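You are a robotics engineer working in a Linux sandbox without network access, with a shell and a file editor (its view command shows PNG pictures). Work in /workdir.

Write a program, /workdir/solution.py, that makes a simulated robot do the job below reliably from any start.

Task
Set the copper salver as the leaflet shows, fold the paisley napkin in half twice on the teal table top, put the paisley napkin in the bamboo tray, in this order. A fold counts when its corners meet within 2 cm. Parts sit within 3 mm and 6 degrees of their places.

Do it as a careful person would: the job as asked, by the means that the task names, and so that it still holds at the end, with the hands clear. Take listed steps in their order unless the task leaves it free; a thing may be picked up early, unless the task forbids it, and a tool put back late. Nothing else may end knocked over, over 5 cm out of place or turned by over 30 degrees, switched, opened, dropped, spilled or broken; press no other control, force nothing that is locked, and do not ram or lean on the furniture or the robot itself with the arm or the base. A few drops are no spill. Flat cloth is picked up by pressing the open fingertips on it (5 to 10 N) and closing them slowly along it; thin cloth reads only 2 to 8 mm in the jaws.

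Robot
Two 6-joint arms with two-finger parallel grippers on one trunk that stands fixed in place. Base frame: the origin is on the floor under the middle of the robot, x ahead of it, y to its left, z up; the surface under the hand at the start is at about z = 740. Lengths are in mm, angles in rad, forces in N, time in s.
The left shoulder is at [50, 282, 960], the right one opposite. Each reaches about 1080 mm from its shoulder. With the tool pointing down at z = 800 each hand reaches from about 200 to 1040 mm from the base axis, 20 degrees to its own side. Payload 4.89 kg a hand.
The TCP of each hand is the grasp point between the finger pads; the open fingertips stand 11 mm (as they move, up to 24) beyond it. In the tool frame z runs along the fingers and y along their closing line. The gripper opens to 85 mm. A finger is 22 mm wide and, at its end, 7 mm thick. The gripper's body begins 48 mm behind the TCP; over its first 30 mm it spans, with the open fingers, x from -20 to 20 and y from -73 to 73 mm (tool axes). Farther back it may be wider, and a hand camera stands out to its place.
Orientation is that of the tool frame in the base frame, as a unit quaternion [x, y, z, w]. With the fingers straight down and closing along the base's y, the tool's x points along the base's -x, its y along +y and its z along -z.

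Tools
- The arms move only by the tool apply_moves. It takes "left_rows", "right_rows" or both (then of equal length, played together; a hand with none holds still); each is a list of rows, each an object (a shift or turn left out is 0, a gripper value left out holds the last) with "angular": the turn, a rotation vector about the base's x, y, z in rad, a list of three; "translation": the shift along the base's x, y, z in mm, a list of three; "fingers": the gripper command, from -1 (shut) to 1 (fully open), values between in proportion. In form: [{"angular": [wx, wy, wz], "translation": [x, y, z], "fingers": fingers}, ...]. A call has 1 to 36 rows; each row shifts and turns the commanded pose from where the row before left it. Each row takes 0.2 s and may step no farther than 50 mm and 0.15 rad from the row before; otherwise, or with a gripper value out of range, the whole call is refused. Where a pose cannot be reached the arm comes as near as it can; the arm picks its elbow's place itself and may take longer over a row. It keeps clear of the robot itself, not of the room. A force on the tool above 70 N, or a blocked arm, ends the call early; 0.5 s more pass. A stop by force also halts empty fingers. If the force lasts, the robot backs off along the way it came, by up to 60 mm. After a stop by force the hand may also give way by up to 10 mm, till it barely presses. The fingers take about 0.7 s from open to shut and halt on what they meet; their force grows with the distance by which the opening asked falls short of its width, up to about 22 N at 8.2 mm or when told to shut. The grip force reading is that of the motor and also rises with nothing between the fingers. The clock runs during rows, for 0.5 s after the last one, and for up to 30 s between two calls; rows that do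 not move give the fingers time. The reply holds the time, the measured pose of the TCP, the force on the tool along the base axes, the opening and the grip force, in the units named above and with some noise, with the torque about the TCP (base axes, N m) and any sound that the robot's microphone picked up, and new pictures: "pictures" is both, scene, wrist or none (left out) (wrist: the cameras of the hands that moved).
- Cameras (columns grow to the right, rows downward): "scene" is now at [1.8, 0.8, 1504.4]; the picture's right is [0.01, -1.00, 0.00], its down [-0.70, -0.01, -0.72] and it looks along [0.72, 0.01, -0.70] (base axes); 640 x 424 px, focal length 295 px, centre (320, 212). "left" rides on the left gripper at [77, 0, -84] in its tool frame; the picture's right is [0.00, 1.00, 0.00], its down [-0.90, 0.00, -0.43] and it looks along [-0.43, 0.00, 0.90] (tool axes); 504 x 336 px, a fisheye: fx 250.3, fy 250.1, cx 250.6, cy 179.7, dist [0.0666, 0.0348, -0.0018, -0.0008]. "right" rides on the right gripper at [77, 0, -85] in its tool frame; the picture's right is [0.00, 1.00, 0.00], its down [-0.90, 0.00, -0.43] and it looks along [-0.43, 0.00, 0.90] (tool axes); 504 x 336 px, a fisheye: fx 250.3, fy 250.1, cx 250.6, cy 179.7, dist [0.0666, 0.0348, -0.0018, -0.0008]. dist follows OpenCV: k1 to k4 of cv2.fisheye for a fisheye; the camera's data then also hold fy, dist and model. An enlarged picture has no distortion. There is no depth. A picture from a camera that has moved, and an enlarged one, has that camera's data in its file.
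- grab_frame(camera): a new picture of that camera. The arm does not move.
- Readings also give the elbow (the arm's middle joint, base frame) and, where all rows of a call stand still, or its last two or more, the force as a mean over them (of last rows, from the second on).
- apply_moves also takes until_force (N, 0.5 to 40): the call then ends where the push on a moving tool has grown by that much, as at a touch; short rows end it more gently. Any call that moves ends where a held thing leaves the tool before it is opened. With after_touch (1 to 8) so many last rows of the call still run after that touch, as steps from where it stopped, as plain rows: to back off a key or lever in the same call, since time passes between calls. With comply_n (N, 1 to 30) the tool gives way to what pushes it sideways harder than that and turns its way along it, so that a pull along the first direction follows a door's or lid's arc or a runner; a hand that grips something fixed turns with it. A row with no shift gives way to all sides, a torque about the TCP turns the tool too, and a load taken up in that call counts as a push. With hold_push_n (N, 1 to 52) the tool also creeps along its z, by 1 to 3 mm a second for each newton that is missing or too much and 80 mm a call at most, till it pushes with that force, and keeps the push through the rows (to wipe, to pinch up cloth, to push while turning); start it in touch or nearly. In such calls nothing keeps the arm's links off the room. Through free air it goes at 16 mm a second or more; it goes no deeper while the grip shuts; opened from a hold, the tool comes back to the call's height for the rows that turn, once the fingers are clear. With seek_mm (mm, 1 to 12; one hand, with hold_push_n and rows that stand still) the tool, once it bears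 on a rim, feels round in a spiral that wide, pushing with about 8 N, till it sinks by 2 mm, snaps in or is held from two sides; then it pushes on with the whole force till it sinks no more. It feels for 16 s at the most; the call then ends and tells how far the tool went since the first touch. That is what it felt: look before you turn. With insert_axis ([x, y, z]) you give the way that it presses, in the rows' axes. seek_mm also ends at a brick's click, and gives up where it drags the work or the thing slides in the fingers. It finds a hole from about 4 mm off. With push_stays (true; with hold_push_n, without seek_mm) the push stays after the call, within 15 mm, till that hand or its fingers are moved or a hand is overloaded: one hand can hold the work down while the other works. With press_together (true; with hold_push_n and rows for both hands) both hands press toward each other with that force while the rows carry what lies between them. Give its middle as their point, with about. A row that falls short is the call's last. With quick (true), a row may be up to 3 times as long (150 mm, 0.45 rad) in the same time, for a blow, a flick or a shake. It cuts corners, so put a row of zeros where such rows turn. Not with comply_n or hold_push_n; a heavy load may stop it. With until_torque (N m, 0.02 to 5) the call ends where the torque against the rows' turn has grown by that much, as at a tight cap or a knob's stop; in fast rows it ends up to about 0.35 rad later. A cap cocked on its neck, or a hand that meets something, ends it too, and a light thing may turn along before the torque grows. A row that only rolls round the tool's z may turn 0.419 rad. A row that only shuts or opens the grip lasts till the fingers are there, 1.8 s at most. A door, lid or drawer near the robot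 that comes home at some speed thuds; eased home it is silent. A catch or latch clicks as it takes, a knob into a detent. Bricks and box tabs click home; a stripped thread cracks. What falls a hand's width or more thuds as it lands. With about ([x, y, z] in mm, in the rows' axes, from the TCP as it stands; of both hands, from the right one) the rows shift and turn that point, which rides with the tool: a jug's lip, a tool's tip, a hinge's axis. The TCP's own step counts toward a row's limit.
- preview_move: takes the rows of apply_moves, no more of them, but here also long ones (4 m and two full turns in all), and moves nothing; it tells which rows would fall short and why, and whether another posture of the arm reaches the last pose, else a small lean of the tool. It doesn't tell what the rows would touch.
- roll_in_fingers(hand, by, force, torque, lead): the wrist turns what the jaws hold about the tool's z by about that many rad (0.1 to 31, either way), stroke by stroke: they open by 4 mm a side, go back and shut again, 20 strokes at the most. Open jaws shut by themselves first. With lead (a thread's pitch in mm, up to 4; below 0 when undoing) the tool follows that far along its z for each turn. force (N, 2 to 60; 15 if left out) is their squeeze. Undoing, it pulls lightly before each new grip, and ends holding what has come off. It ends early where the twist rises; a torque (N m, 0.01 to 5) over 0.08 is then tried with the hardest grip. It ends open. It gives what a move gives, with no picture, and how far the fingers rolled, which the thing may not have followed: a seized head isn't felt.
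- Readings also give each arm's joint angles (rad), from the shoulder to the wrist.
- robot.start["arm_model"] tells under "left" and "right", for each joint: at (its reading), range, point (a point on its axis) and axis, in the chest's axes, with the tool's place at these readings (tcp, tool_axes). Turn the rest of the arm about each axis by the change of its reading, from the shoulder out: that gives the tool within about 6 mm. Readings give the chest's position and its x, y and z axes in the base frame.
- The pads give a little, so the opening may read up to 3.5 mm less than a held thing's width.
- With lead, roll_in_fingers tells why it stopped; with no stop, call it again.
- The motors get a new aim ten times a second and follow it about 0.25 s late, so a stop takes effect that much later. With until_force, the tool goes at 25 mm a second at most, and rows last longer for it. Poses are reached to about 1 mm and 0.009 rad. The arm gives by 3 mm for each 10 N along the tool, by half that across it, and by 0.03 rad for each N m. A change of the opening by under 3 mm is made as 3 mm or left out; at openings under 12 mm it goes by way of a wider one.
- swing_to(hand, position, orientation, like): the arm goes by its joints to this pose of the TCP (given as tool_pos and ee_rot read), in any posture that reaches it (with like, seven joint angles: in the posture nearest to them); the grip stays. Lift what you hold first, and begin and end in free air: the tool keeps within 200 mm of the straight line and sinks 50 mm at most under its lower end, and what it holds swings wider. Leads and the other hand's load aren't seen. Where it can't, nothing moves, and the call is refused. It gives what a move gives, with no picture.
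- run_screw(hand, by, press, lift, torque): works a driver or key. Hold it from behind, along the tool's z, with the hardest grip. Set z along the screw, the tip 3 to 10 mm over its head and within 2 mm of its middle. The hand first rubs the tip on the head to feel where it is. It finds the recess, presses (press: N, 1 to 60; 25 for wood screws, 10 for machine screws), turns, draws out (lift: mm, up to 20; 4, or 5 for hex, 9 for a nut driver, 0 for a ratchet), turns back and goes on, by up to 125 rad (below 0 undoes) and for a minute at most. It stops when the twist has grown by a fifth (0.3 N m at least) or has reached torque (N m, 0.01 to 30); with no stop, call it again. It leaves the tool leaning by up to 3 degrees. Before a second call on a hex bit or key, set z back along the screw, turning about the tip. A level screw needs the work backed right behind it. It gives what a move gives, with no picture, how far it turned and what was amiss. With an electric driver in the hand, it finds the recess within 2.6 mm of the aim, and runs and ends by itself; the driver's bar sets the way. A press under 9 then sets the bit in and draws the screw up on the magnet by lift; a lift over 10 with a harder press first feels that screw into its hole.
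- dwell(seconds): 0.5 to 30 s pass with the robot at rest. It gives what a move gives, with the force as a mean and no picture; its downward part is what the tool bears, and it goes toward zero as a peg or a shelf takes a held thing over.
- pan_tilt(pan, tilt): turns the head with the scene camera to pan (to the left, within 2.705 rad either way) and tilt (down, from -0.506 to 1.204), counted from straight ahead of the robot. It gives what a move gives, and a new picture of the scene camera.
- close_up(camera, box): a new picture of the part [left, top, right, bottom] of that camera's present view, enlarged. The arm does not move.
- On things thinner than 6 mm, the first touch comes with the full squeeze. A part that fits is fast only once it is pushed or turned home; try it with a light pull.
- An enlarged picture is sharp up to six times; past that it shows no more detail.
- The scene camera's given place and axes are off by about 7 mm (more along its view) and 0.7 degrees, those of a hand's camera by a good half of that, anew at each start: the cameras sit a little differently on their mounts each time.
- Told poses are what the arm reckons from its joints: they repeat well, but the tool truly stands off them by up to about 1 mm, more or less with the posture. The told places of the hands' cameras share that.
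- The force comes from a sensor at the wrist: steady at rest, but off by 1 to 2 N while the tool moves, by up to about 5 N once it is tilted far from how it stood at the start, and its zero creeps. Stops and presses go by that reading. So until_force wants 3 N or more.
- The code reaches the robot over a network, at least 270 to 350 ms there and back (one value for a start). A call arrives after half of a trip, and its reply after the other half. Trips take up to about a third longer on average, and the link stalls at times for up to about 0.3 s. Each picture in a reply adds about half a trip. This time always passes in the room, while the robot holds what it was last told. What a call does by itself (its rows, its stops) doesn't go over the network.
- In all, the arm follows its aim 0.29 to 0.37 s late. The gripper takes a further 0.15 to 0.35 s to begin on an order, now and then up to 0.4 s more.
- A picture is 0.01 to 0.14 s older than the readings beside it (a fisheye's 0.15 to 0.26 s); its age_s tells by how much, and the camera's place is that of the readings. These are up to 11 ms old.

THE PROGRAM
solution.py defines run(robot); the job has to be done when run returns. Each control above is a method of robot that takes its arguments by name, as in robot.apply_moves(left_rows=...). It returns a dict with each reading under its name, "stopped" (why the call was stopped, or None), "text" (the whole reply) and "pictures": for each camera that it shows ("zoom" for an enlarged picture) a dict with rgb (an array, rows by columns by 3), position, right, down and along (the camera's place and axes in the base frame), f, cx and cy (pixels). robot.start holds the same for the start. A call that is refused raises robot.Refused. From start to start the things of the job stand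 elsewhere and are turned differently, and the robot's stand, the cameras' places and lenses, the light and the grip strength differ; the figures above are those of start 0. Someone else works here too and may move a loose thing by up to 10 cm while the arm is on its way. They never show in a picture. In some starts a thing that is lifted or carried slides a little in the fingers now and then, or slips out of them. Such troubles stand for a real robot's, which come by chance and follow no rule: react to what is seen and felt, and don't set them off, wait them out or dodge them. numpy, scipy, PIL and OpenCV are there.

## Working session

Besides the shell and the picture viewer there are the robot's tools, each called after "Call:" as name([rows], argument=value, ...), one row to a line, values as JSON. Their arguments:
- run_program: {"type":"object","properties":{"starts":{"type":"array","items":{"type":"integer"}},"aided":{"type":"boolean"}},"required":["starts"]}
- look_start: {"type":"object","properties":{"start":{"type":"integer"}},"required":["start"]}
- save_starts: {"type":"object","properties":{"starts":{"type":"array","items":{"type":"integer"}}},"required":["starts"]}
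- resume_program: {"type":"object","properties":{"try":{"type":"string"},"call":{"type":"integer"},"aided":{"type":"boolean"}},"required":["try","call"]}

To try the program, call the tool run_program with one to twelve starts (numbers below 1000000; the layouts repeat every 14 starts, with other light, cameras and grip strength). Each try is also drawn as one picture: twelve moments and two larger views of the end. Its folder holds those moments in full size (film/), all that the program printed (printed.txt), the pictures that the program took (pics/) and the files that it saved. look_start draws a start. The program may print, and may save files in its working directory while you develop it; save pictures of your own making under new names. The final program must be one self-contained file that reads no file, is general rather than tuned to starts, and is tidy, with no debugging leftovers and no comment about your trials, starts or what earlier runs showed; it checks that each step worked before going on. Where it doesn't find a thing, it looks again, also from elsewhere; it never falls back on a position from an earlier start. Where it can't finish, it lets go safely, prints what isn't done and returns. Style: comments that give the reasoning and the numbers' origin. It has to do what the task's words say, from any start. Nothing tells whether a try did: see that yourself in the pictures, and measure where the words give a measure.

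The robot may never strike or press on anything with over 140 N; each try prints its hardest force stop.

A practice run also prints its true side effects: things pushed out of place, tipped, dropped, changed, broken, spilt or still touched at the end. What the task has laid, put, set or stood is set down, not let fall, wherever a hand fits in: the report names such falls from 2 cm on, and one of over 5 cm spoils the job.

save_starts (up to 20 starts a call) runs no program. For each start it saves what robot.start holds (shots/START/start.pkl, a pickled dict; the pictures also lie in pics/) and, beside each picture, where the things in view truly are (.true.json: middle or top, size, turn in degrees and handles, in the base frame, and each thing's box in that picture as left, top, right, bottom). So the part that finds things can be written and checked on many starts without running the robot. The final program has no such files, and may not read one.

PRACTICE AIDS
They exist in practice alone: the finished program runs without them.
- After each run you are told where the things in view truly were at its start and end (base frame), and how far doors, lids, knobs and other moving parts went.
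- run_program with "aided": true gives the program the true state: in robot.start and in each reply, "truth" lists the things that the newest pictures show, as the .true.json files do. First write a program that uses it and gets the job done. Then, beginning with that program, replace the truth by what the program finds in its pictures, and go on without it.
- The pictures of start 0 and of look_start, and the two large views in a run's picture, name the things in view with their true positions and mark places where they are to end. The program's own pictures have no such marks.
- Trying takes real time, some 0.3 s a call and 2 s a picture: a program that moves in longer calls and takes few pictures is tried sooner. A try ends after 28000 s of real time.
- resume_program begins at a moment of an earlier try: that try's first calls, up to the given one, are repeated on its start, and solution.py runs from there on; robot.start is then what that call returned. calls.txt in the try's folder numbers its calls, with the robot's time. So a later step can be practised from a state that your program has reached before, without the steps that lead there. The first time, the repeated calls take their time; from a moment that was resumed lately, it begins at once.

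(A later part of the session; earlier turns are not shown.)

View /workdir/m0.png

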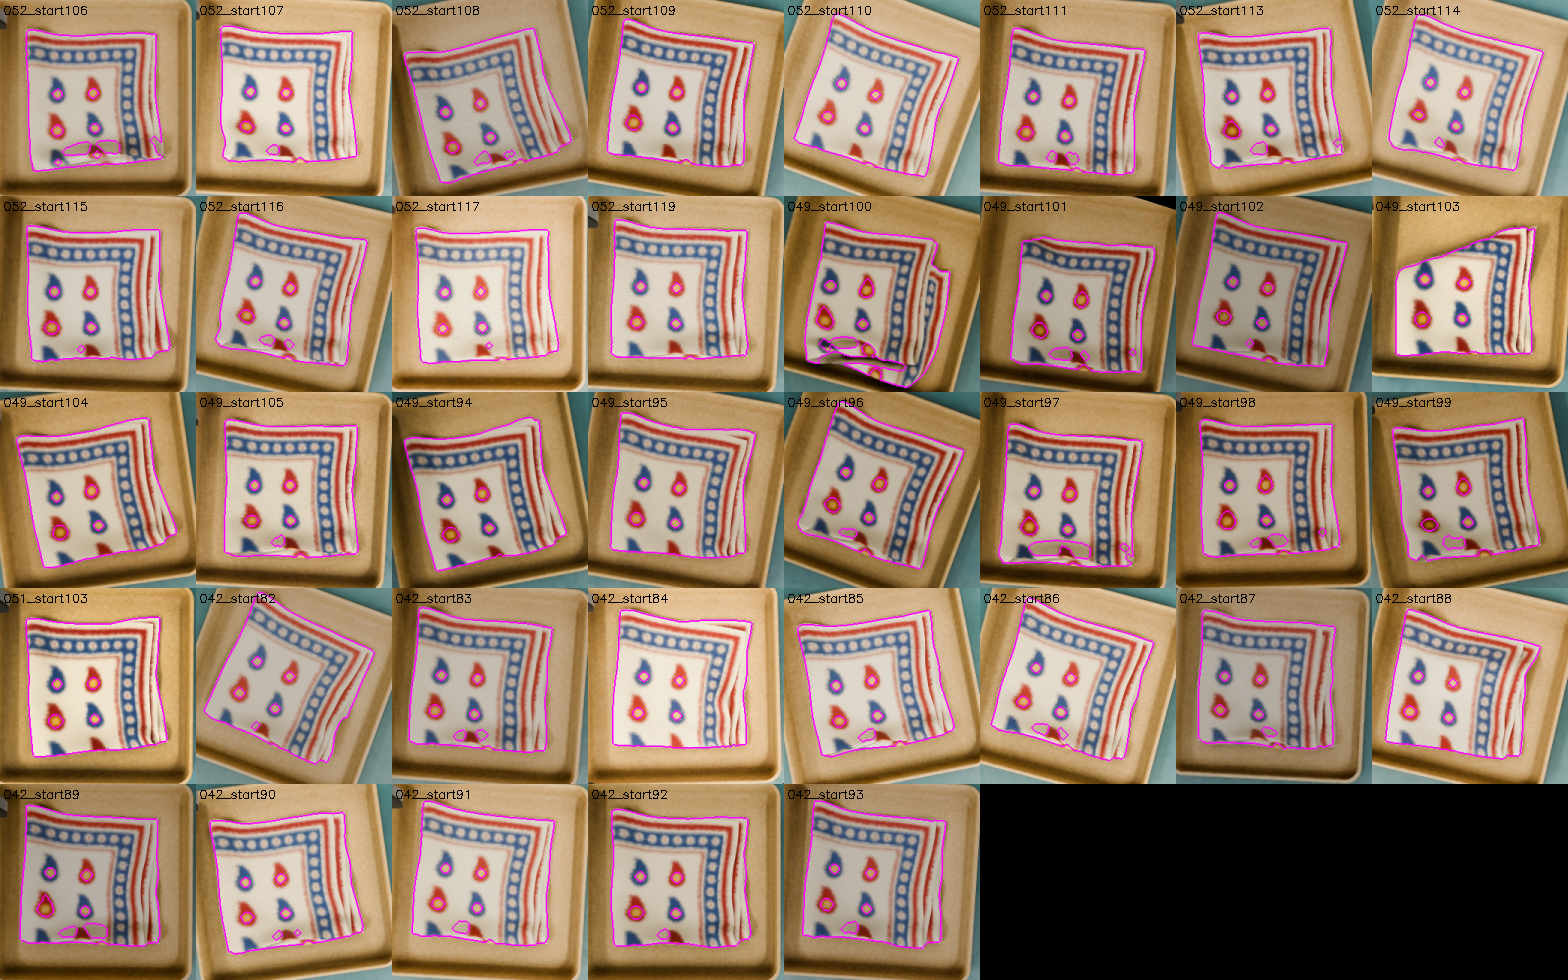

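```bash
cd /workdir; cat src/e_tea.py
```

```text
# ---------------------------------------------------------------- the tea set: handling it

TEA = "left"                # the hand on the salver's side


def posts(parts):
    """Parts as upright cylinders to keep clear of: rows of x, y, radius and top."""
    rows = [(0, 0, 0, 0)]
    for part in parts:
        kind, slant = part.kind, np.sin(part.tilt)
        if kind is LID:
            rows += [(*part.place[:2], 29, part.place[2] + 4 + 29 * slant),
                     (*(part.place + 20 * part.axis)[:2], 9, part.place[2] + 22)]
        else:
            rows += [(*end[:2], kind.radius, part.place[2] + kind.radius * slant) for end in (part.place, part.foot)]
        if kind is HOLDER and part.handle is None:
            rows.append((*part.place[:2], HANDLE, part.place[2]))
        elif kind is HOLDER:
            end = part.place + (HANDLE - 9) * part.handle
            rows.append((*end[:2], 9, end[2] + 2))
    return np.array(rows, float)


def gaps(points, obstacles):
    """For every point and post: the level gap between them, and how far the post's top is higher."""
    return (length(points[..., None, :2] - obstacles[:, :2]) - obstacles[:, 2],
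            obstacles[:, 3] - points[..., None, 2])


class TeaSet:
    """Sets the salver, one part at a time; each is looked at before, in and after the grip."""

    def __init__(self, rig, table, salver):
        self.rig, self.table, self.salver = rig, table, salver
        self.loose = []                 # parts as last seen
        self.seated = []                # the steps that are done
        self.seats = RINGS.copy()       # where the part in each ring stands, in the salver's frame
        self.leaflet = salver.middle[0] + 110       # its foot is 115 mm or more behind the salver's middle

    # -- where things are

    def pending(self):
        return [step for step in STEPS if step not in self.seated]

    def missing(self, kind):
        return sum(part.kind is kind for part in self.loose) < sum(one is kind for one, _ in self.pending())

    def in_place(self, kind, ring):
        """The Part as it would stand in this ring, or on the part that is in it."""
        offset = (RINGS if kind in (POT, HOLDER) else self.seats)[ring]
        place = at(self.salver.spot(offset), TABLE + kind.seat + kind.rim)
        handle = at(heading(self.salver.yaw + HANDLE_TURN), 0) if kind is HOLDER else None
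        return Part(kind, place, UP, handle)

    def others(self, part):
        return [one for one in self.loose if one is not part] + [self.in_place(*one) for one in self.seated]

    def watch_from(self, camera, height, yaw=0.0):
        """Bring the hand camera over a place, as near to looking straight down as reach allows."""
        for lean, back in lattice([-0.3, -0.1, 0.1], [0]).tolist() + lattice([0.1], np.arange(25, 300, 25)).tolist():
            rotation = pointing_down(yaw, lean)
            place = at(camera - [back, 0], TABLE + height) - rotation @ CAMERA
            if place[0] < self.leaflet - 60 and reachable(TEA, place, rotation):
                return self.rig.travel({TEA: (place, rotation)}, width=OPEN)
        raise Trouble("no place to look from is in reach")

    def seek_salver(self, view):
        """Score and Salver from a wide search in one view."""
        grid = level_grid(self.salver.middle - 240, self.salver.middle + 240, TABLE + 8, 4)
        _, middle, yaw = best_rectangle(is_copper(view.sample(grid)), grid, 2 * SALVER_HALF)
        return fit_salver([view], Salver(middle, yaw), 18)

    def measure_salver(self):
        """From straight above, where all four edges show alike."""
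        for offset in ((-20, 0), (-20, 0), (-90, 0), (-20, 0)):
            self.watch_from(self.salver.middle + offset, 265)
            view = self.rig.look(TEA)
            score, salver = max(fit_salver([view], self.salver, 6), self.seek_salver(view), key=lambda one: one[0])
            moved = length(salver.middle - self.salver.middle)
            if score > 0.25:
                self.salver = salver
            if score > 0.45 and moved < 25:
                return view
        raise Trouble("the salver was not found")

    def salver_has_moved(self):
        """With a part in the jaws half of the edge is hidden: too little to measure it by, but
        enough to notice that someone has put the salver elsewhere."""
        view = self.rig.look(TEA)
        score, _ = fit_salver([view], self.salver, 6)
        wide_score, wide = self.seek_salver(view) if score < 0.25 else (0, None)
        return wide_score > max(score + 0.1, 0.3) and length(wide.middle - self.salver.middle) > 20

    def survey(self, doubtful):
        """Find the salver and all loose parts, from further places while some are missing.
        From this height a part that leans on the salver's edge, and so is a few mm higher, passes
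        for one that stands; those that touch it, or are of a doubtful kind, are therefore examined."""
        views = [self.measure_salver()]
        middle = self.salver.middle
        low = np.array([self.table.near - 90, middle[1] - 300])
        high = np.array([middle[0] + 150, self.table.left + 60])
        for offsets in ([(-80, 190), (-170, 130), (-150, -40)], [(-230, -90), (-240, 190), (-30, 230), (-30, 20)]):
            for offset in offsets:
                self.watch_from(middle + offset, 330)
                views.append(self.rig.look(TEA))
            self.loose = []
            found = [(score, kind, place, view) for kind in KINDS if self.missing(kind)
                     for score, place, view in round_things(views, kind, low, high)]
            for score, kind, place, view in sorted(found, key=lambda one: -one[0]):
                if score > 0.28 and self.missing(kind) and self.is_free(place):
                    part = Part(kind, place, UP, find_handle(view, place, UP) if kind is HOLDER else None)
                    if kind is doubtful or self.salver.distance(place[:2]) < kind.radius:
                        part = self.examine(kind, place + 5 * UP)
                    if part and self.is_free(part.place):
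                        self.loose.append(part)
            if not any(map(self.missing, KINDS)):
                return
        for kind in KINDS:
            strays = self.strays(kind, views, low, high)
            while self.missing(kind) and (part := next(strays, None)):
                self.loose.append(part)

    def strays(self, kind, views, low, high):
        """Parts of a kind that do not stand on the table, as after a slip: they may sit on the
        part that they belong on, lean on something, or, the tall glasses, lie on their side."""
        for ring in [ring for one, ring in self.pending() if one is kind and any(ring == own for _, own in self.seated)]:
            yield from filter(None, [self.examine(kind, self.in_place(kind, ring).place)])
        for _, place, yaw in rims_on_edge(views, low, high)[:3] if kind is GLASS else []:
            close = self.views_round(place, 95)
            score, part = max((fit_fallen(close, place, yaw + way) for way in (0, np.pi)), key=lambda one: one[0])
            if score > 0.27:        # the flanks are faint: about 0.4 for a glass, under 0.2 for anything else
                yield part
        tried = []
        for _, place, _ in sorted((one for view in views for one in round_things([view], kind, low, high, 1.5)),
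                                  key=lambda one: -one[0]):
            if len(tried) < 4 and self.is_free(place) and all(length(place - other) > 25 for other in tried):
                tried.append(place)
                part = self.examine(kind, place)
                if part and self.is_free(part.place):
                    yield part

    def is_free(self, place):
        """Two rims cannot be nearer than 50 mm, unless one part sits on the other."""
        return all(length((place - part.place)[:2]) > 44 for part in self.others(None))

    def views_round(self, place, radius):
        """Close views of a ball, from above and from two sides."""
        views = []
        for offset in ((-15, 0), (-50, 60), (-50, -60)):
            self.watch_from(place[:2] + offset, max(225, place[2] - TABLE + 170))
            views.append(self.rig.look_closely(TEA, place, radius))
        return views

    def examine(self, kind, guess):
        """The full pose of a part near a guess; None if it is not there."""
        return identify(kind, self.views_round(guess, 75), guess)

    # -- planning

    def clearance(self, places, rotations, width, obstacles):
        """The least gap between the gripper and its surroundings in each pose; -99 out of reach."""
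        points = places[..., None, :] + gripper_points(width) @ np.swapaxes(rotations, -1, -2)
        level, under = gaps(points, obstacles)
        room = np.maximum(level, -under).min((-1, -2))
        floor = TABLE + 12 * (self.salver.distance(points[..., :2]) < 3)
        room = np.minimum(room, 5 * (points[..., 2] - floor).min(-1))
        room = np.minimum(room, (self.leaflet + 0.25 * (points[..., 2] - TABLE) - points[..., 0]).min(-1))
        return np.where(reachable(TEA, places, rotations) & reachable(TEA, places + 75 * UP, rotations), room, -99)

    def plan_grip(self, part, goal):
        """The tool's orientations for taking a part and for setting it down at the goal.

        The wrist may lean about the closing line, which adds reach and keeps the pads upright.
        Room round the fingers counts most; then little turning and little lean.
        """
        kind, obstacles = part.kind, posts(self.others(part))
        yaws = np.linspace(-np.pi, np.pi, 72, endpoint=False)
        tipped = leaning(part.axis)
        take, put = part.foot + kind.grip * part.axis, goal.foot + kind.grip * UP
        best = (-np.inf, None, None)
        for lean in (0.0, 0.15, 0.3, 0.45, 0.6):
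            first = np.array([pointing_down(yaw, lean) for yaw in yaws])
            second, pairs = first, lattice(range(72), range(72))
            cost = 1.0 * abs(wrapped(yaws[pairs[:, 1]] - self.salver.yaw))
            if kind is HOLDER:      # the handle settles the turn, and must stay clear of the fingers
                handle = bearing(tipped.T @ part.handle)
                second, pairs = turn([0, 0, bearing(goal.handle) - handle]) @ first, np.tile(np.arange(72), (2, 1)).T
                askew = np.arcsin(abs(np.sin(yaws - handle)))
                cost = np.where(askew < 0.75, 8 * askew, 200)
            first = tipped @ first
            taking = self.clearance(take, first, kind.width + 16, obstacles)[pairs[:, 0]]
            putting = self.clearance(put, second, kind.width + 14, obstacles)[pairs[:, 1]]
            swing = abs(roll_of(TEA, take, first)[pairs[:, 0]] - roll_of(TEA, put, second)[pairs[:, 1]])
            worth = np.minimum(taking, 14) + np.minimum(putting, 8) - 1.5 * swing - 12 * lean - cost
            worth += 5 * np.minimum(np.minimum(taking, putting), 0)
            i, j = pairs[worth.argmax()]
            best = max(best, (worth.max(), first[i], second[j]), key=lambda one: one[0])
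        if best[0] < -60:
            raise Trouble(f"there is no room or no reach to handle the {kind.name}")
        return best[1:]

    def plan_carry(self, part, goal, last):
        """Poses that carry the held part to over its goal, with the tool ending in orientation last.

        A part may slide down in the fingers by as much as they overlap it, so it is carried
        that much higher than whatever lies on the way. A fall does less harm from low down, so of
        several curves over the table the lowest and shortest is taken.
        """
        rig, kind = self.rig, part.kind
        start, first = rig.place(TEA), rig.rotation(TEA)
        overlap = kind.top - kind.grip + fingertip(kind.width)
        rim = np.array([at(spot, 0) for spot in kind.radius * heading(np.arange(12) * np.pi / 6)] + [np.zeros(3)])
        body = part.foot - overlap * part.axis + rim @ leaning(part.axis).T
        if kind is HOLDER:
            body = np.vstack([body, part.foot + (17 - overlap) * part.axis + HANDLE * part.handle])
        shape = np.vstack([gripper_points(kind.width), (body - start) @ first])
        end = goal.foot - last @ first.T @ (part.foot - start)
        ends = rig.legs(TEA, [(end, last)])
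        share = np.linspace(0, 1, 3 + int(max(length(end - start) / 15, length(np.diff(ends[:, 3:], axis=0)[0]) / 0.12)))
        turns = np.array([turn(one[3:6]) @ pointing_down(one[6]) for one in np.linspace(*ends, len(share))])
        obstacles, share = posts(self.others(part)), share[:, None]
        best = (np.inf, None)
        for bend in lattice(steps(240, 60), steps(240, 60)) * min(1.0, length((end - start)[:2]) / 150):
            track = start[:2] + share * (end - start)[:2] + 2 * share * (1 - share) * bend
            points = np.c_[track, np.zeros(len(track))][:, None] + shape @ np.swapaxes(turns, 1, 2)
            level, under = gaps(points, obstacles)
            height = np.maximum(np.where(level < 9, under, 0).max((1, 2)), TABLE + 12 - points[..., 2].min(1)) + 3
            height = ndimage.maximum_filter1d(height, 3)
            places = np.c_[track, height]
            brink = np.maximum(self.table.near + 60 - track[:, 0], track[:, 1] - self.table.left + 60)
            stray = np.maximum(self.salver.middle[1] - 150 - track[:, 1], points[..., 0].max(1) - self.leaflet)
            cost = height - TABLE - kind.grip + 3 * np.maximum(np.maximum(brink, stray), 0)
            cost = (cost + 1000 * ~reachable(TEA, places, turns)).mean() * (50 + length(np.diff(track, axis=0)).sum())
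            best = min(best, (cost, places), key=lambda one: one[0])
        return list(zip(best[1], turns))

    # -- doing

    def recheck(self, part, span):
        """Measure a part afresh from where the hand is; Trouble if it is not within span mm."""
        view = self.rig.look_closely(TEA, part.place, 56)
        score, seen = fit_standing(part.kind, [view], part.place, span, part.axis)
        # Close by, the fingers and their mirror image spoil the colours; a clear rim is proof enough.
        if score < (CHECK if looks_like(part.kind, view, seen.place, seen.axis) else 0.5):
            raise Trouble(f"the {part.kind.name} is no longer where it was seen")
        part.place = seen.place
        return view

    def take(self, part, goal):
        """Grip a part; returns the orientation in which the tool is to set it down."""
        rig, kind = self.rig, part.kind
        if kind is HOLDER:
            self.watch_from(part.place[:2] - [40, 0], 225)
            view = self.recheck(part, 8)
            handle = find_handle(view, part.place, part.axis)
            part.handle = handle if handle is not None else part.handle
            if part.handle is None:
                raise Trouble("the handle of a glass holder was not seen")
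        first, last = self.plan_grip(part, goal)
        rise = kind.top - kind.grip + 36        # the fingertips stop 12 mm or more over the part
        rig.travel({TEA: (at(part.place, CLEAR), first)}, width=kind.width + 16)
        self.recheck(part, 8)
        rig.go(TEA, part.foot + (kind.grip + rise) * part.axis, first, step=20)
        view = self.recheck(part, 5)
        if kind is HOLDER and find_handle(view, part.place, part.axis, part.handle) is None:
            raise Trouble("the glass holder has been turned")
        rig.go(TEA, part.foot + (kind.grip + rise) * part.axis, first)
        row = {"translation": (-part.axis * rise / 10).tolist()}
        if rig.play({TEA: [row] * 10}, until_force=5):
            raise Trouble(f"the fingers met something on their way round the {kind.name}")
        self.recheck(part, 4)
        rig.jaws([TEA], 0)
        if abs(rig.width(TEA) - kind.width) > 5:
            raise Trouble(f"the jaws closed to {rig.width(TEA):.0f} mm, which is not the {kind.name}")
        jaws = rig.rotation(TEA)[:, 1]          # they have pushed the part to their middle
        part.place = part.place - jaws * (jaws @ (part.foot + kind.grip * part.axis - rig.place(TEA)))
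        return last

    def shift_held(self, part, action):
        """Do a move with a part in the jaws, keeping track of where the part is."""
        rig = self.rig
        before, old = rig.place(TEA), rig.rotation(TEA)
        try:
            result = action()
        finally:
            change = rig.rotation(TEA) @ old.T
            part.place, part.axis = rig.place(TEA) + change @ (part.place - before), change @ part.axis
            part.handle = None if part.handle is None else change @ part.handle
            if "left the tool" in (rig.now["stopped"] or "") or rig.width(TEA) < 0.6 * part.kind.width:
                raise Lost(f"the {part.kind.name} slipped out of the fingers")
        return result

    def measure_held(self, part):
        """Where the part really is in the jaws; if the picture is unclear, the reckoning stands."""
        view = self.rig.look_closely(TEA, part.place - 6 * UP, 50)
        score, seen = fit_held(view, part, self.rig.rotation(TEA)[:, 1])
        if score < (0.25 if part.kind is LID else CHECK):
            return
        slid = length(seen.place - part.place) > 4
        part.place, part.axis = seen.place, seen.axis
        handle = find_handle(view, part.place, part.axis, part.handle) if part.kind is HOLDER else None
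        # Closing jaws turn a holder by up to 4 degrees, and this view is no better than that.
        if handle is not None and (slid or handle @ part.handle > np.cos(np.radians(7))):
            part.handle = handle if slid else unit(handle + part.handle)

    def align(self, part, goal, nudge):
        """Move the held part, at its present height, upright and straight over the goal."""
        change = leaning(part.axis).T if part.tilt > 0.035 else np.eye(3)
        if part.kind is HOLDER:
            change = turn([0, 0, wrapped(bearing(goal.handle) - bearing(change @ part.handle))]) @ change
        foot = part.foot if part.tilt > 0.035 else part.place - part.kind.rim * UP
        place = at(goal.foot[:2] + nudge, foot[2]) + change @ (self.rig.place(TEA) - foot)
        self.shift_held(part, lambda: self.rig.go(TEA, place, change @ self.rig.rotation(TEA), step=10))

    def carry(self, part, goal, last):
        rig = self.rig
        self.shift_held(part, lambda: rig.go(TEA, rig.place(TEA) + 12 * UP, step=10))
        way = self.plan_carry(part, goal, last)
        self.shift_held(part, lambda: rig.move({TEA: way}, step=25))

    def lower(self, part, goal, nudge=(0, 0)):
        """Lower the held part till it bears; says whether that is at the height of the goal.
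        If not, it is lifted again."""
        rig = self.rig
        for _ in range(2):
            self.measure_held(part)
            large = length((part.foot - goal.foot)[:2]) > 6 or part.tilt > 0.06
            self.align(part, goal, nudge)
            if not large:
                break
        # The deepest seat, a holder, takes a glass by 30 mm; the rings and the pot take 7 mm.
        entry = goal.foot[2] + (30 if part.kind is GLASS else 7)
        if part.foot[2] > entry + 5:
            self.shift_held(part, lambda: rig.sink(TEA, part.foot[2] - entry - 4, 4, 4))
        if not rig.now["stopped"]:
            self.shift_held(part, lambda: rig.sink(TEA, part.foot[2] - goal.foot[2] + 5, 1.2, 4))
        if part.foot[2] > goal.foot[2] + 3:
            self.measure_held(part)         # it may only have slid in the fingers
        if part.foot[2] < goal.foot[2] + 3:
            return True
        self.shift_held(part, lambda: rig.go(TEA, rig.place(TEA) + max(5, entry + 6 - part.foot[2]) * UP, step=6))
        return False

    def put(self, part, goal, last):
        """Carry the held part to its place and seat it; failing that, take it back."""
        origin, first = copy.copy(part), self.rig.rotation(TEA)
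        self.carry(part, goal, last)
        # Every seat has 1.5 to 2 mm of play. If the foot stays up on its edge, feel round it.
        for nudge in [np.zeros(2)] * 2 + list(2.2 * heading(np.radians([0, 180, 60, 240, 120, 300]))):
            if self.salver_has_moved():
                break
            if self.lower(part, goal, nudge):
                return
        if origin.tilt < 0.06 and self.salver.distance(origin.place[:2]) > 40:
            self.carry(part, origin, first)
            self.lower(part, origin)
        raise Trouble(f"the {part.kind.name} does not go into its seat")

    def let_go(self, kind):
        """Set down whatever is held, open only a little among the other parts, and rise."""
        rig = self.rig
        if rig.now[TEA + "_grip_force"] > 8 and rig.width(TEA) > 8 and not rig.now["stopped"]:
            rig.sink(TEA, rig.place(TEA)[2] - TABLE - 26, 2, 4)
        if rig.width(TEA) > 8:
            rig.jaws([TEA], max(rig.width(TEA), kind.width + 14))
        rig.go(TEA, at(rig.place(TEA), max(CLEAR, rig.place(TEA)[2] + 35)), step=15, strict=False)

    def stand_up(self, glass):
        """Stand a fallen glass on a free spot of the table, to be taken from there as usual.

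        It is gripped round its straight body, 44 mm wide, where its weight has no lever. The tool
        leans over from the rim's side, so that a quarter turn leaves it leaning the other way.
        """
        rig, obstacles = self.rig, posts(self.others(glass))
        spots = level_grid((self.table.near + 70, self.salver.middle[1] - 90),
                           (self.salver.middle[0] - 140, self.table.left - 70), TABLE + GLASS.rim, 15).reshape(-1, 3)
        room = np.minimum(gaps(spots, obstacles)[0].min(-1), 80)
        goal = Part(GLASS, spots[(room - 0.1 * length(spots - glass.foot)).argmax()], UP)
        changes = turn(steps(3, 0.1)[:, None] * UP) @ leaning(glass.axis).T
        plans = []
        for lean, camera in lattice([0.75, 0.6, 0.45], [0, np.pi]):
            first = turn(bearing(glass.axis) * UP) @ turn([0, lean, 0]) @ pointing_down(camera)
            hold = 38 * glass.axis - 10 * first[:, 2]       # 10 mm back keeps the palm off the rim
            take, put, last = glass.foot + hold, goal.foot + changes @ hold, changes @ first
            room = np.minimum(self.clearance(take, first, 70, obstacles), self.clearance(put, last, 70, obstacles))
            outward = (last[:, :2, 2] * heading(arm_plane(TEA, put, last)[0])).sum(-1)     # spares the wrist's range
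            worth = np.minimum(room, 12) + 4 * lean + outward - abs(roll_of(TEA, take, first) - roll_of(TEA, put, last))
            plans.append((worth.max(), take, first, last[worth.argmax()]))
        worth, take, first, last = max(plans, key=lambda one: one[0])
        if worth < -8:
            raise Trouble("there is no room or no reach to stand the fallen glass up")
        try:
            rig.travel({TEA: (take + 50 * UP, first)}, width=70)
            if rig.sink(TEA, 50, 4, 5):
                raise Trouble("the fingers met something on their way round the fallen glass")
            rig.jaws([TEA], 0)
            if abs(rig.width(TEA) - 44) > 6:
                raise Trouble(f"the jaws closed to {rig.width(TEA):.0f} mm, which is not the fallen glass")
            self.carry(glass, goal, last)
        finally:
            self.let_go(GLASS)

    def inspect(self, kind, ring):
        """With the hand empty: (is the part well in its place, the Part as seen or None)."""
        self.measure_salver()
        goal = self.in_place(kind, ring)
        view = self.rig.look_closely(TEA, goal.place, 56)
        score, part = fit_standing(kind, [view], goal.place, 6)
        if kind is HOLDER:
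            part.handle = find_handle(view, part.place, UP)
        if score < CHECK + 0.07 or not is_seated(part, goal):
            part = self.examine(kind, goal.place)
        return part is not None and is_seated(part, goal), part

    def review(self):
        """A mishap may have knocked what was in place; what is seen out of its seat is loose again."""
        topmost = {ring: kind for kind, ring in self.seated}
        for ring, kind in topmost.items():
            if all(length(part.place[:2] - self.salver.spot(RINGS[ring])) > 30 for part in self.loose):
                done, part = self.inspect(kind, ring)
                if part and not done:
                    self.seated.remove((kind, ring))
                    self.loose.append(part)

    def set_part(self, kind, ring):
        """Bring the nearest part of a kind to a ring, or onto the part that stands there."""
        there = [part for part in self.loose if part.kind is kind]
        if not there:
            raise Trouble(f"no loose {kind.name} was found")
        part = min(there, key=lambda one: length(one.place[:2] - self.salver.spot(RINGS[ring])))
        if part.tilt > 1.2:
            return self.stand_up(part)
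        for last in (False, False, True):
            try:
                goal = self.in_place(kind, ring)
                self.put(part, goal, self.take(part, goal))
            finally:
                self.let_go(kind)
            self.loose = [one for one in self.loose if one is not part]
            done, part = self.inspect(kind, ring)
            if done:
                break
            if last or part is None:
                raise Trouble(f"the {kind.name} does not sit as it should")
            print(f"Again: the {kind.name} does not sit as it should")
        if kind in (POT, HOLDER):       # it is within the ring's play of the middle, and the picture is good to 1 mm
            self.seats[ring] = ((part.place[:2] - self.salver.middle) @ level_turn(self.salver.yaw) + RINGS[ring]) / 2
        self.seated.append((kind, ring))

    def set_all(self):
        problem, tries = None, Counter()
        while self.pending():
            kind, ring = self.pending()[0]
            tries[kind, ring] += 1
            if tries[kind, ring] > 8:
                raise problem or Trouble("the salver's parts do not stay in place")
            try:
                self.survey(kind if problem else None)
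                if problem:
                    self.review()
                problem = None
                self.set_part(*self.pending()[0])
            except Trouble as trouble:
                problem = trouble
                print(f"Again: {problem}")


def is_seated(part, goal):
    """Inside the task's 3 mm and 6 degrees, with a margin for the measurement."""
    turned = 0.0
    if part.kind is HOLDER:
        turned = np.inf if part.handle is None else abs(wrapped(bearing(part.handle) - bearing(goal.handle)))
    return length((part.place - goal.place)[:2]) < 2.8 and abs(part.place - goal.place)[2] < 3.5 \
        and part.tilt < np.radians(4) and turned < np.radians(3.5)
```

```bash
cd /workdir; cat src/c_find.py; cat dev/mk.sh
```

```text
# ---------------------------------------------------------------- the tea set: what it looks like

@dataclass(frozen=True, eq=False)
class Kind:
    """A sort of part; its frame has the origin in the middle of the rim (a lid's: of the disc)."""
    name: str
    radius: float       # of the rim
    rim: float          # height of the rim over the foot
    top: float          # height of the highest point over the foot
    seat: float         # height of the foot over the table once the part is in its place
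    grip: float         # height of the TCP over the foot when the part is held
    width: float        # between the jaws
    outline: Outline


# Sizes measured in rectified close-ups. Each grip lets the fingertips overlap the part by
# 14 mm (knob) to 30 mm, and keeps them above the salver's edge or the holder's rim.
POT = Kind("sugar pot", 29, 40, 40, 4, 34, 58, Outline([(0, 0, 0, 29, 0), (0, 0, 0, 26.9, 0)]))
LID = Kind("lid", 29, 10, 31, 37, 41, 16, Outline([(0, 0, 0, 29, 0), (0, 0, 19, 8, 0)]))
HOLDER = Kind("glass holder", 25.8, 40, 40, 4, 35, 51, Outline([(0, 0, 0, 25.8, 0), (0, 0, 0, 23.8, 0)]))
GLASS = Kind("glass", 27, 80, 80, 14, 72, 53,
             Outline([(0, 0, 0, 27, 0), (0, 0, 0, 24.9, 0), (0, 0, -3.7, 26.6, 1), (0, 0, -3.3, 24.8, -1)]))
KINDS = (POT, LID, HOLDER, GLASS)
HANDLE = 44.0       # a holder's handle ends this far from its axis
CHECK = 0.33        # a rim that is there scores 0.4 to 0.85, chance alignments under 0.3

# A glass on its side also shows its flanks, here as (radius, height): a flare over a straight body.
FLANK = [(26.6, -4), (23, -17), (21.3, -32), (22, -60), (21.5, -79)]
FALLEN = Outline([(0, 0, 0, 27, 0), (0, 0, -3.7, 26.6, 1), (0, 0, -80, 21, 1)],
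                 [[(0, side * radius, z) for radius, z in ends] for ends in zip(FLANK, FLANK[1:]) for side in (-1, 1)])

# The salver's frame: x towards the single far ring, z = 0 on the table. Its edge is a bead
# 11 mm up; the rings stand 10 mm up. The leaflet's steps, as (kind, ring), put the pot in the
# far ring and the holders in the two near ones, with their handles to the right. Of each pair
# the right one comes first, so that nothing has to be carried over the other.
SALVER_HALF = np.array([80.0, 95.0])
RINGS = np.array([[36.0, 0.0], [-32.0, -45.0], [-32.0, 45.0]])
STEPS = [(POT, 0), (LID, 0), (HOLDER, 1), (HOLDER, 2), (GLASS, 1), (GLASS, 2)]
HANDLE_TURN = -np.pi / 2
SALVER = Outline(lines=[((side * 79.7, -76, 10.5), (side * 79.7, 76, 10.5)) for side in (-1, 1)]
                 + [((-61, side * 94.7, 10.5), (61, side * 94.7, 10.5)) for side in (-1, 1)])


@dataclass(eq=False)
class Part:
    kind: Kind
    place: np.ndarray               # middle of the rim
    axis: np.ndarray                # unit vector from the foot to the rim
    handle: np.ndarray = None       # a holder's: unit vector from the axis to the handle

    @property
    def foot(self):
        return self.place - self.kind.rim * self.axis

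    @property
    def tilt(self):
        return float(np.arccos(np.clip(self.axis[2], -1, 1)))


@dataclass
class Salver:
    middle: np.ndarray
    yaw: float

    def spot(self, offset):
        return self.middle + np.asarray(offset) @ level_turn(self.yaw).T

    def distance(self, places):
        """From its edge; zero on it."""
        local = (places - self.middle) @ level_turn(self.yaw)
        return length(np.maximum(abs(local) - SALVER_HALF, 0))


def is_copper(rgb):
    """Copper is a deep orange; the bamboo and the gold rims have far more green in them."""
    return (coolness(rgb) < -0.3) & (rgb[..., 1] < 0.68 * rgb[..., 0].astype(float))


def looks_like(kind, view, place, axis=UP):
    """Tell the round things apart by their colours, inside the rim and on it."""
    def ring(radii):
        spots = heading(np.linspace(0, 2 * np.pi, 48, endpoint=False))[:, None] * np.array(radii)[:, None]
        return coolness(view.sample(place + spots @ leaning(axis)[:, :2].T))

    low, middle, high = np.percentile(ring(np.arange(3, kind.radius - 5, 2)), [15, 50, 85])
    rim = ring(kind.radius - np.array([0.5, 1.0, 1.5]))
    if kind is POT:         # white sugar in a teal rim
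        return -0.3 < low < 0.12 and np.median(rim.max(-1)) > 0.15
    if kind is LID:         # teal all over
        return middle > 0.15 and np.median(rim.max(-1)) > 0.12
    if kind is HOLDER:      # bare metal
        return middle > -0.35 and high < 0.15 and np.median(rim) < 0.15
    gold = np.median(rim.min(-1))
    return gold < min(0.05, middle - 0.1) or (gold < -0.2 and middle > -0.55)


def round_things(views, kind, low, high, slack=0.0):
    """Circles of a kind's rim in a rectangle, at the height of a part that stands on the table:
    (score, place, clearest view), best first. Slack, in mm, admits parts that lean."""
    grid = level_grid(low, high, TABLE + kind.rim + 4 * slack)
    axis = steps(kind.radius + 6, 1.0)
    spots = lattice(axis, axis)
    radii = [kind.radius] if kind is LID else [kind.radius + 0.2, kind.radius - 2.3]
    ring = sum(np.exp(-0.5 * ((length(spots) - radius) / (0.6 + slack / 2)) ** 2) for radius in radii)
    kernels = (heading(2 * bearing(spots[:, ::-1])) * ring[:, None] / ring.sum()).reshape(len(axis), -1, 2)
    maps = []
    for view in views:
        field = edge_field(view.sample(grid), 0.8 + slack / 2) * view.shows(grid, 4)[..., None]
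        score = sum(cv2.filter2D(field[..., i], -1, kernels[..., i]) for i in (0, 1))
        maps.append(ndimage.maximum_filter(score, 3))
    # Views must agree on a circle, which tells its height; but the fingers or a glass may
    # hide it in some, so the best two decide. They may differ by 2 mm from the arm's own error.
    score = cv2.GaussianBlur(np.sort(maps, 0)[-2:].mean(0), (0, 0), 0.7)
    rows, cols = np.nonzero((score == ndimage.maximum_filter(score, 15)) & (score > 0.18))
    found = []
    for i, j in zip(rows, cols):
        clearest = np.argsort([-one[i, j] for one in maps])[:2]        # glare may spoil the colours in one
        fitting = [views[index] for index in clearest if looks_like(kind, views[index], grid[i, j])]
        if fitting:
            found.append((float(score[i, j]) - 0.04 * (len(clearest) - len(fitting)), grid[i, j], fitting[0]))
    return sorted(found, key=lambda one: -one[0])


def rims_on_edge(views, low, high):
    """Where in a rectangle the rim of a fallen glass may be: (score, place, yaw of its axis), best
    first. Three views must show a thin warm line on teal all along the upper half of an upright circle."""
    grid = level_grid(low, high, TABLE + GLASS.radius, 3)
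    lines = []
    for view in views:
        thin = cv2.morphologyEx(np.clip(-coolness(view.rgb), -0.3, 0.3), cv2.MORPH_TOPHAT, np.ones((9, 9)))
        on_teal = cv2.blur(is_teal(view.rgb).astype(np.float32), (15, 15))
        lines.append(np.sqrt(abs(cv2.GaussianBlur(thin * on_teal, (0, 0), 1.5))))      # so no one spot decides
    yaws = np.arange(0, np.pi, 0.15)
    scores = np.zeros((len(yaws), *grid.shape[:2]))
    for score, yaw in zip(scores, yaws):
        arc = [grid + at(aside * heading(yaw + np.pi / 2), up) for up, aside in 26 * heading(np.linspace(-1.8, 1.8, 9))]
        score[:] = np.sort([view.sample(np.array(arc), one).mean(0) for view, one in zip(views, lines)], 0)[-3]
    best = scores.max(0)
    rows, cols = np.nonzero((best == ndimage.maximum_filter(best, 15)) & (best > 0.15))     # a rim has 0.2 to 0.3
    return sorted(((best[i, j], grid[i, j], yaws[scores[:, i, j].argmax()]) for i, j in zip(rows, cols)),
                  key=lambda one: -one[0])


def find_handle(view, place, axis, expected=None):
    """The direction of a holder's handle: a grey wire, 4 mm thick, that leaves the rim
    2 mm under its top and runs level for 14 mm. None if no direction stands out."""
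    frame = leaning(axis)
    angles = np.radians(np.arange(0, 360, 0.5))
    out, aside = (heading(angles + quarter) @ frame[:, :2].T for quarter in (0, np.pi / 2))
    wire = place - 2 * axis + out[:, None] * np.arange(28.5, 40)[:, None]

    def greyness(offset):
        return np.exp(-(coolness(view.sample(wire + offset * aside[:, None])) / 0.14) ** 2).mean(-1)

    score = (greyness(-0.8) + greyness(0.8)) / 2 - np.maximum(greyness(-6), greyness(6)) / 2
    flanks = Outline(lines=[((28, side, -2), (39, side, -2)) for side in (-1.9, 1.9)])
    score += flanks.match([view], np.tile(place, (len(angles), 1)), frame @ turn(angles[:, None] * UP), 0.4)
    score = ndimage.gaussian_filter1d(score, 3, mode="wrap")
    if expected is not None:
        score[out @ expected < np.cos(0.45)] = 0
    best = score.argmax()
    rival = score[abs(wrapped(angles - angles[best])) > 0.4].max()
    return out[best] if score[best] > max(0.55, rival + 0.15) else None


def fit_standing(kind, views, guess, span, axis=UP):
    """Score and Part for a rim at the guessed height and lean, within span mm of the guess."""
    freedoms = [shift((1, 0, 0), span), shift((0, 1, 0), span)]
    score, place, _ = kind.outline.fit(views, guess, leaning(axis), freedoms)
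    return score, Part(kind, place, axis)


def fit_leaning(kind, views, guess, span):
    """Score and Part for a rim that may lean by 30 degrees. It takes views from two sides:
    one view of a circle fits two leans equally well."""
    freedoms = [shift((1, 0, 0), span, 2), shift((0, 1, 0), span, 2), shift(UP, 9, 3),
                pivot((1, 0, 0), 0.45, 0.15), pivot((0, 1, 0), 0.45, 0.15)]
    score, place, rotation = kind.outline.fit(views, guess, np.eye(3), freedoms, grain=2, keep=10)
    return score, Part(kind, place, rotation[:, 2])


def identify(kind, views, guess):
    """The Part near a guess, from a view from above and two from the sides; None if it is not there."""
    circles = round_things(views[:1], kind, guess[:2] - 60, guess[:2] + 60, 1.5)
    pixels = [views[0].pixel(place) for _, place, _ in circles[:2]] or [views[0].pixel(guess)]
    # It may lean, or stand on the table, on the salver's floor, on a ring or in its seat.
    parts = [fit_leaning(kind, pair, views[0].point(pixel, guess[2]), 6)[1]
             for pixel in pixels for pair in combinations(views, 2)]
    parts += [fit_standing(kind, views[1:], views[0].point(pixel, TABLE + height + kind.rim), 6)[1]
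              for pixel in pixels for height in {0, 4, 9, kind.seat}]

    def worth(part):
        """The views disagree by the arm's own error, so each may shift the part a little.
        Upright is the likelier pose, and wins a tie."""
        freedoms = [shift((1, 0, 0), 2, cost=0.04), shift((0, 1, 0), 2, cost=0.04)]
        fits = [kind.outline.fit([view], part.place, leaning(part.axis), freedoms, keep=2) for view in views]
        return np.mean([score - 0.04 * length(place - part.place) for score, place, _ in fits]) + 0.02 * (part.tilt == 0)

    score, part = max(((worth(part), part) for part in parts if part.tilt < 0.65), key=lambda one: one[0])
    if score < CHECK or not any(looks_like(kind, view, part.place, part.axis) for view in views):
        return None
    if kind is HOLDER:
        handles = [find_handle(view, part.place, part.axis) for view in views]
        part.handle = next((one for one in handles if one is not None), None)
    return part


def fit_fallen(views, guess, yaw):
    """Score and Part for a glass that lies with its axis near that yaw, maybe with an end on the salver."""
    freedoms = [shift((1, 0, 0), 8, 2), shift((0, 1, 0), 8, 2), shift(UP, 6, 3), pivot(UP, 0.3, 0.1),
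                pivot(at(heading(yaw + np.pi / 2), 0), 0.2, 0.1)]
    score, place, rotation = FALLEN.fit(views, guess + 4 * UP, turn(yaw * UP) @ turn([0, np.pi / 2, 0]), freedoms, grain=2)
    return score, Part(GLASS, place, rotation[:, 2])


def fit_held(view, expected, jaws):
    """Score and Part for a part in the jaws. The flat pads leave it free to slide between
    them, down by as much as they overlap it, and to swing about their closing line; of the
    lid they hide too much to tell a swing. Weight pulls it straight down, so the rest is
    believed only if the picture is much the clearer for it."""
    kind = expected.kind
    depth = 8 if kind is LID else 16
    freedoms = [shift(np.cross(jaws, UP), 7, cost=0.025), shift(UP, depth + 2), shift(jaws, 1, cost=0.04)]
    if kind is not LID:
        freedoms.append(pivot(jaws, 0.24, 0.08, cost=0.3))
    score, place, rotation = kind.outline.fit([view], expected.place - (depth - 3) * UP, leaning(expected.axis), freedoms)
    return score, Part(kind, place, rotation[:, 2])


def fit_salver(views, guess, span):
    """Score and Salver, by its outer edge: the rings' shine changes with the view, while
    copper against teal is plain from everywhere."""
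    plain = [view.recoloured(100 + 200 * np.clip(coolness(view.rgb), -0.45, 0.1)[..., None].repeat(2, -1))
             for view in views]
    grain = max(1.0, span / 6)
    freedoms = [shift((1, 0, 0), span, grain), shift((0, 1, 0), span, grain), pivot(UP, span / 120, grain / 80)]
    score, place, rotation = SALVER.fit(plain, at(guess.middle, TABLE), turn([0, 0, guess.yaw]),
                                        freedoms, grain=grain, keep=2)
    return score, Salver(place[:2], float(bearing(rotation[:, 0])))

#!/bin/sh
# usage: dev/mk.sh [extra dev files]  -> solution.py
cd /workdir; cat src/*.py "$@" > solution.py; python3 -c "import solution"; rm -rf __pycache__
```

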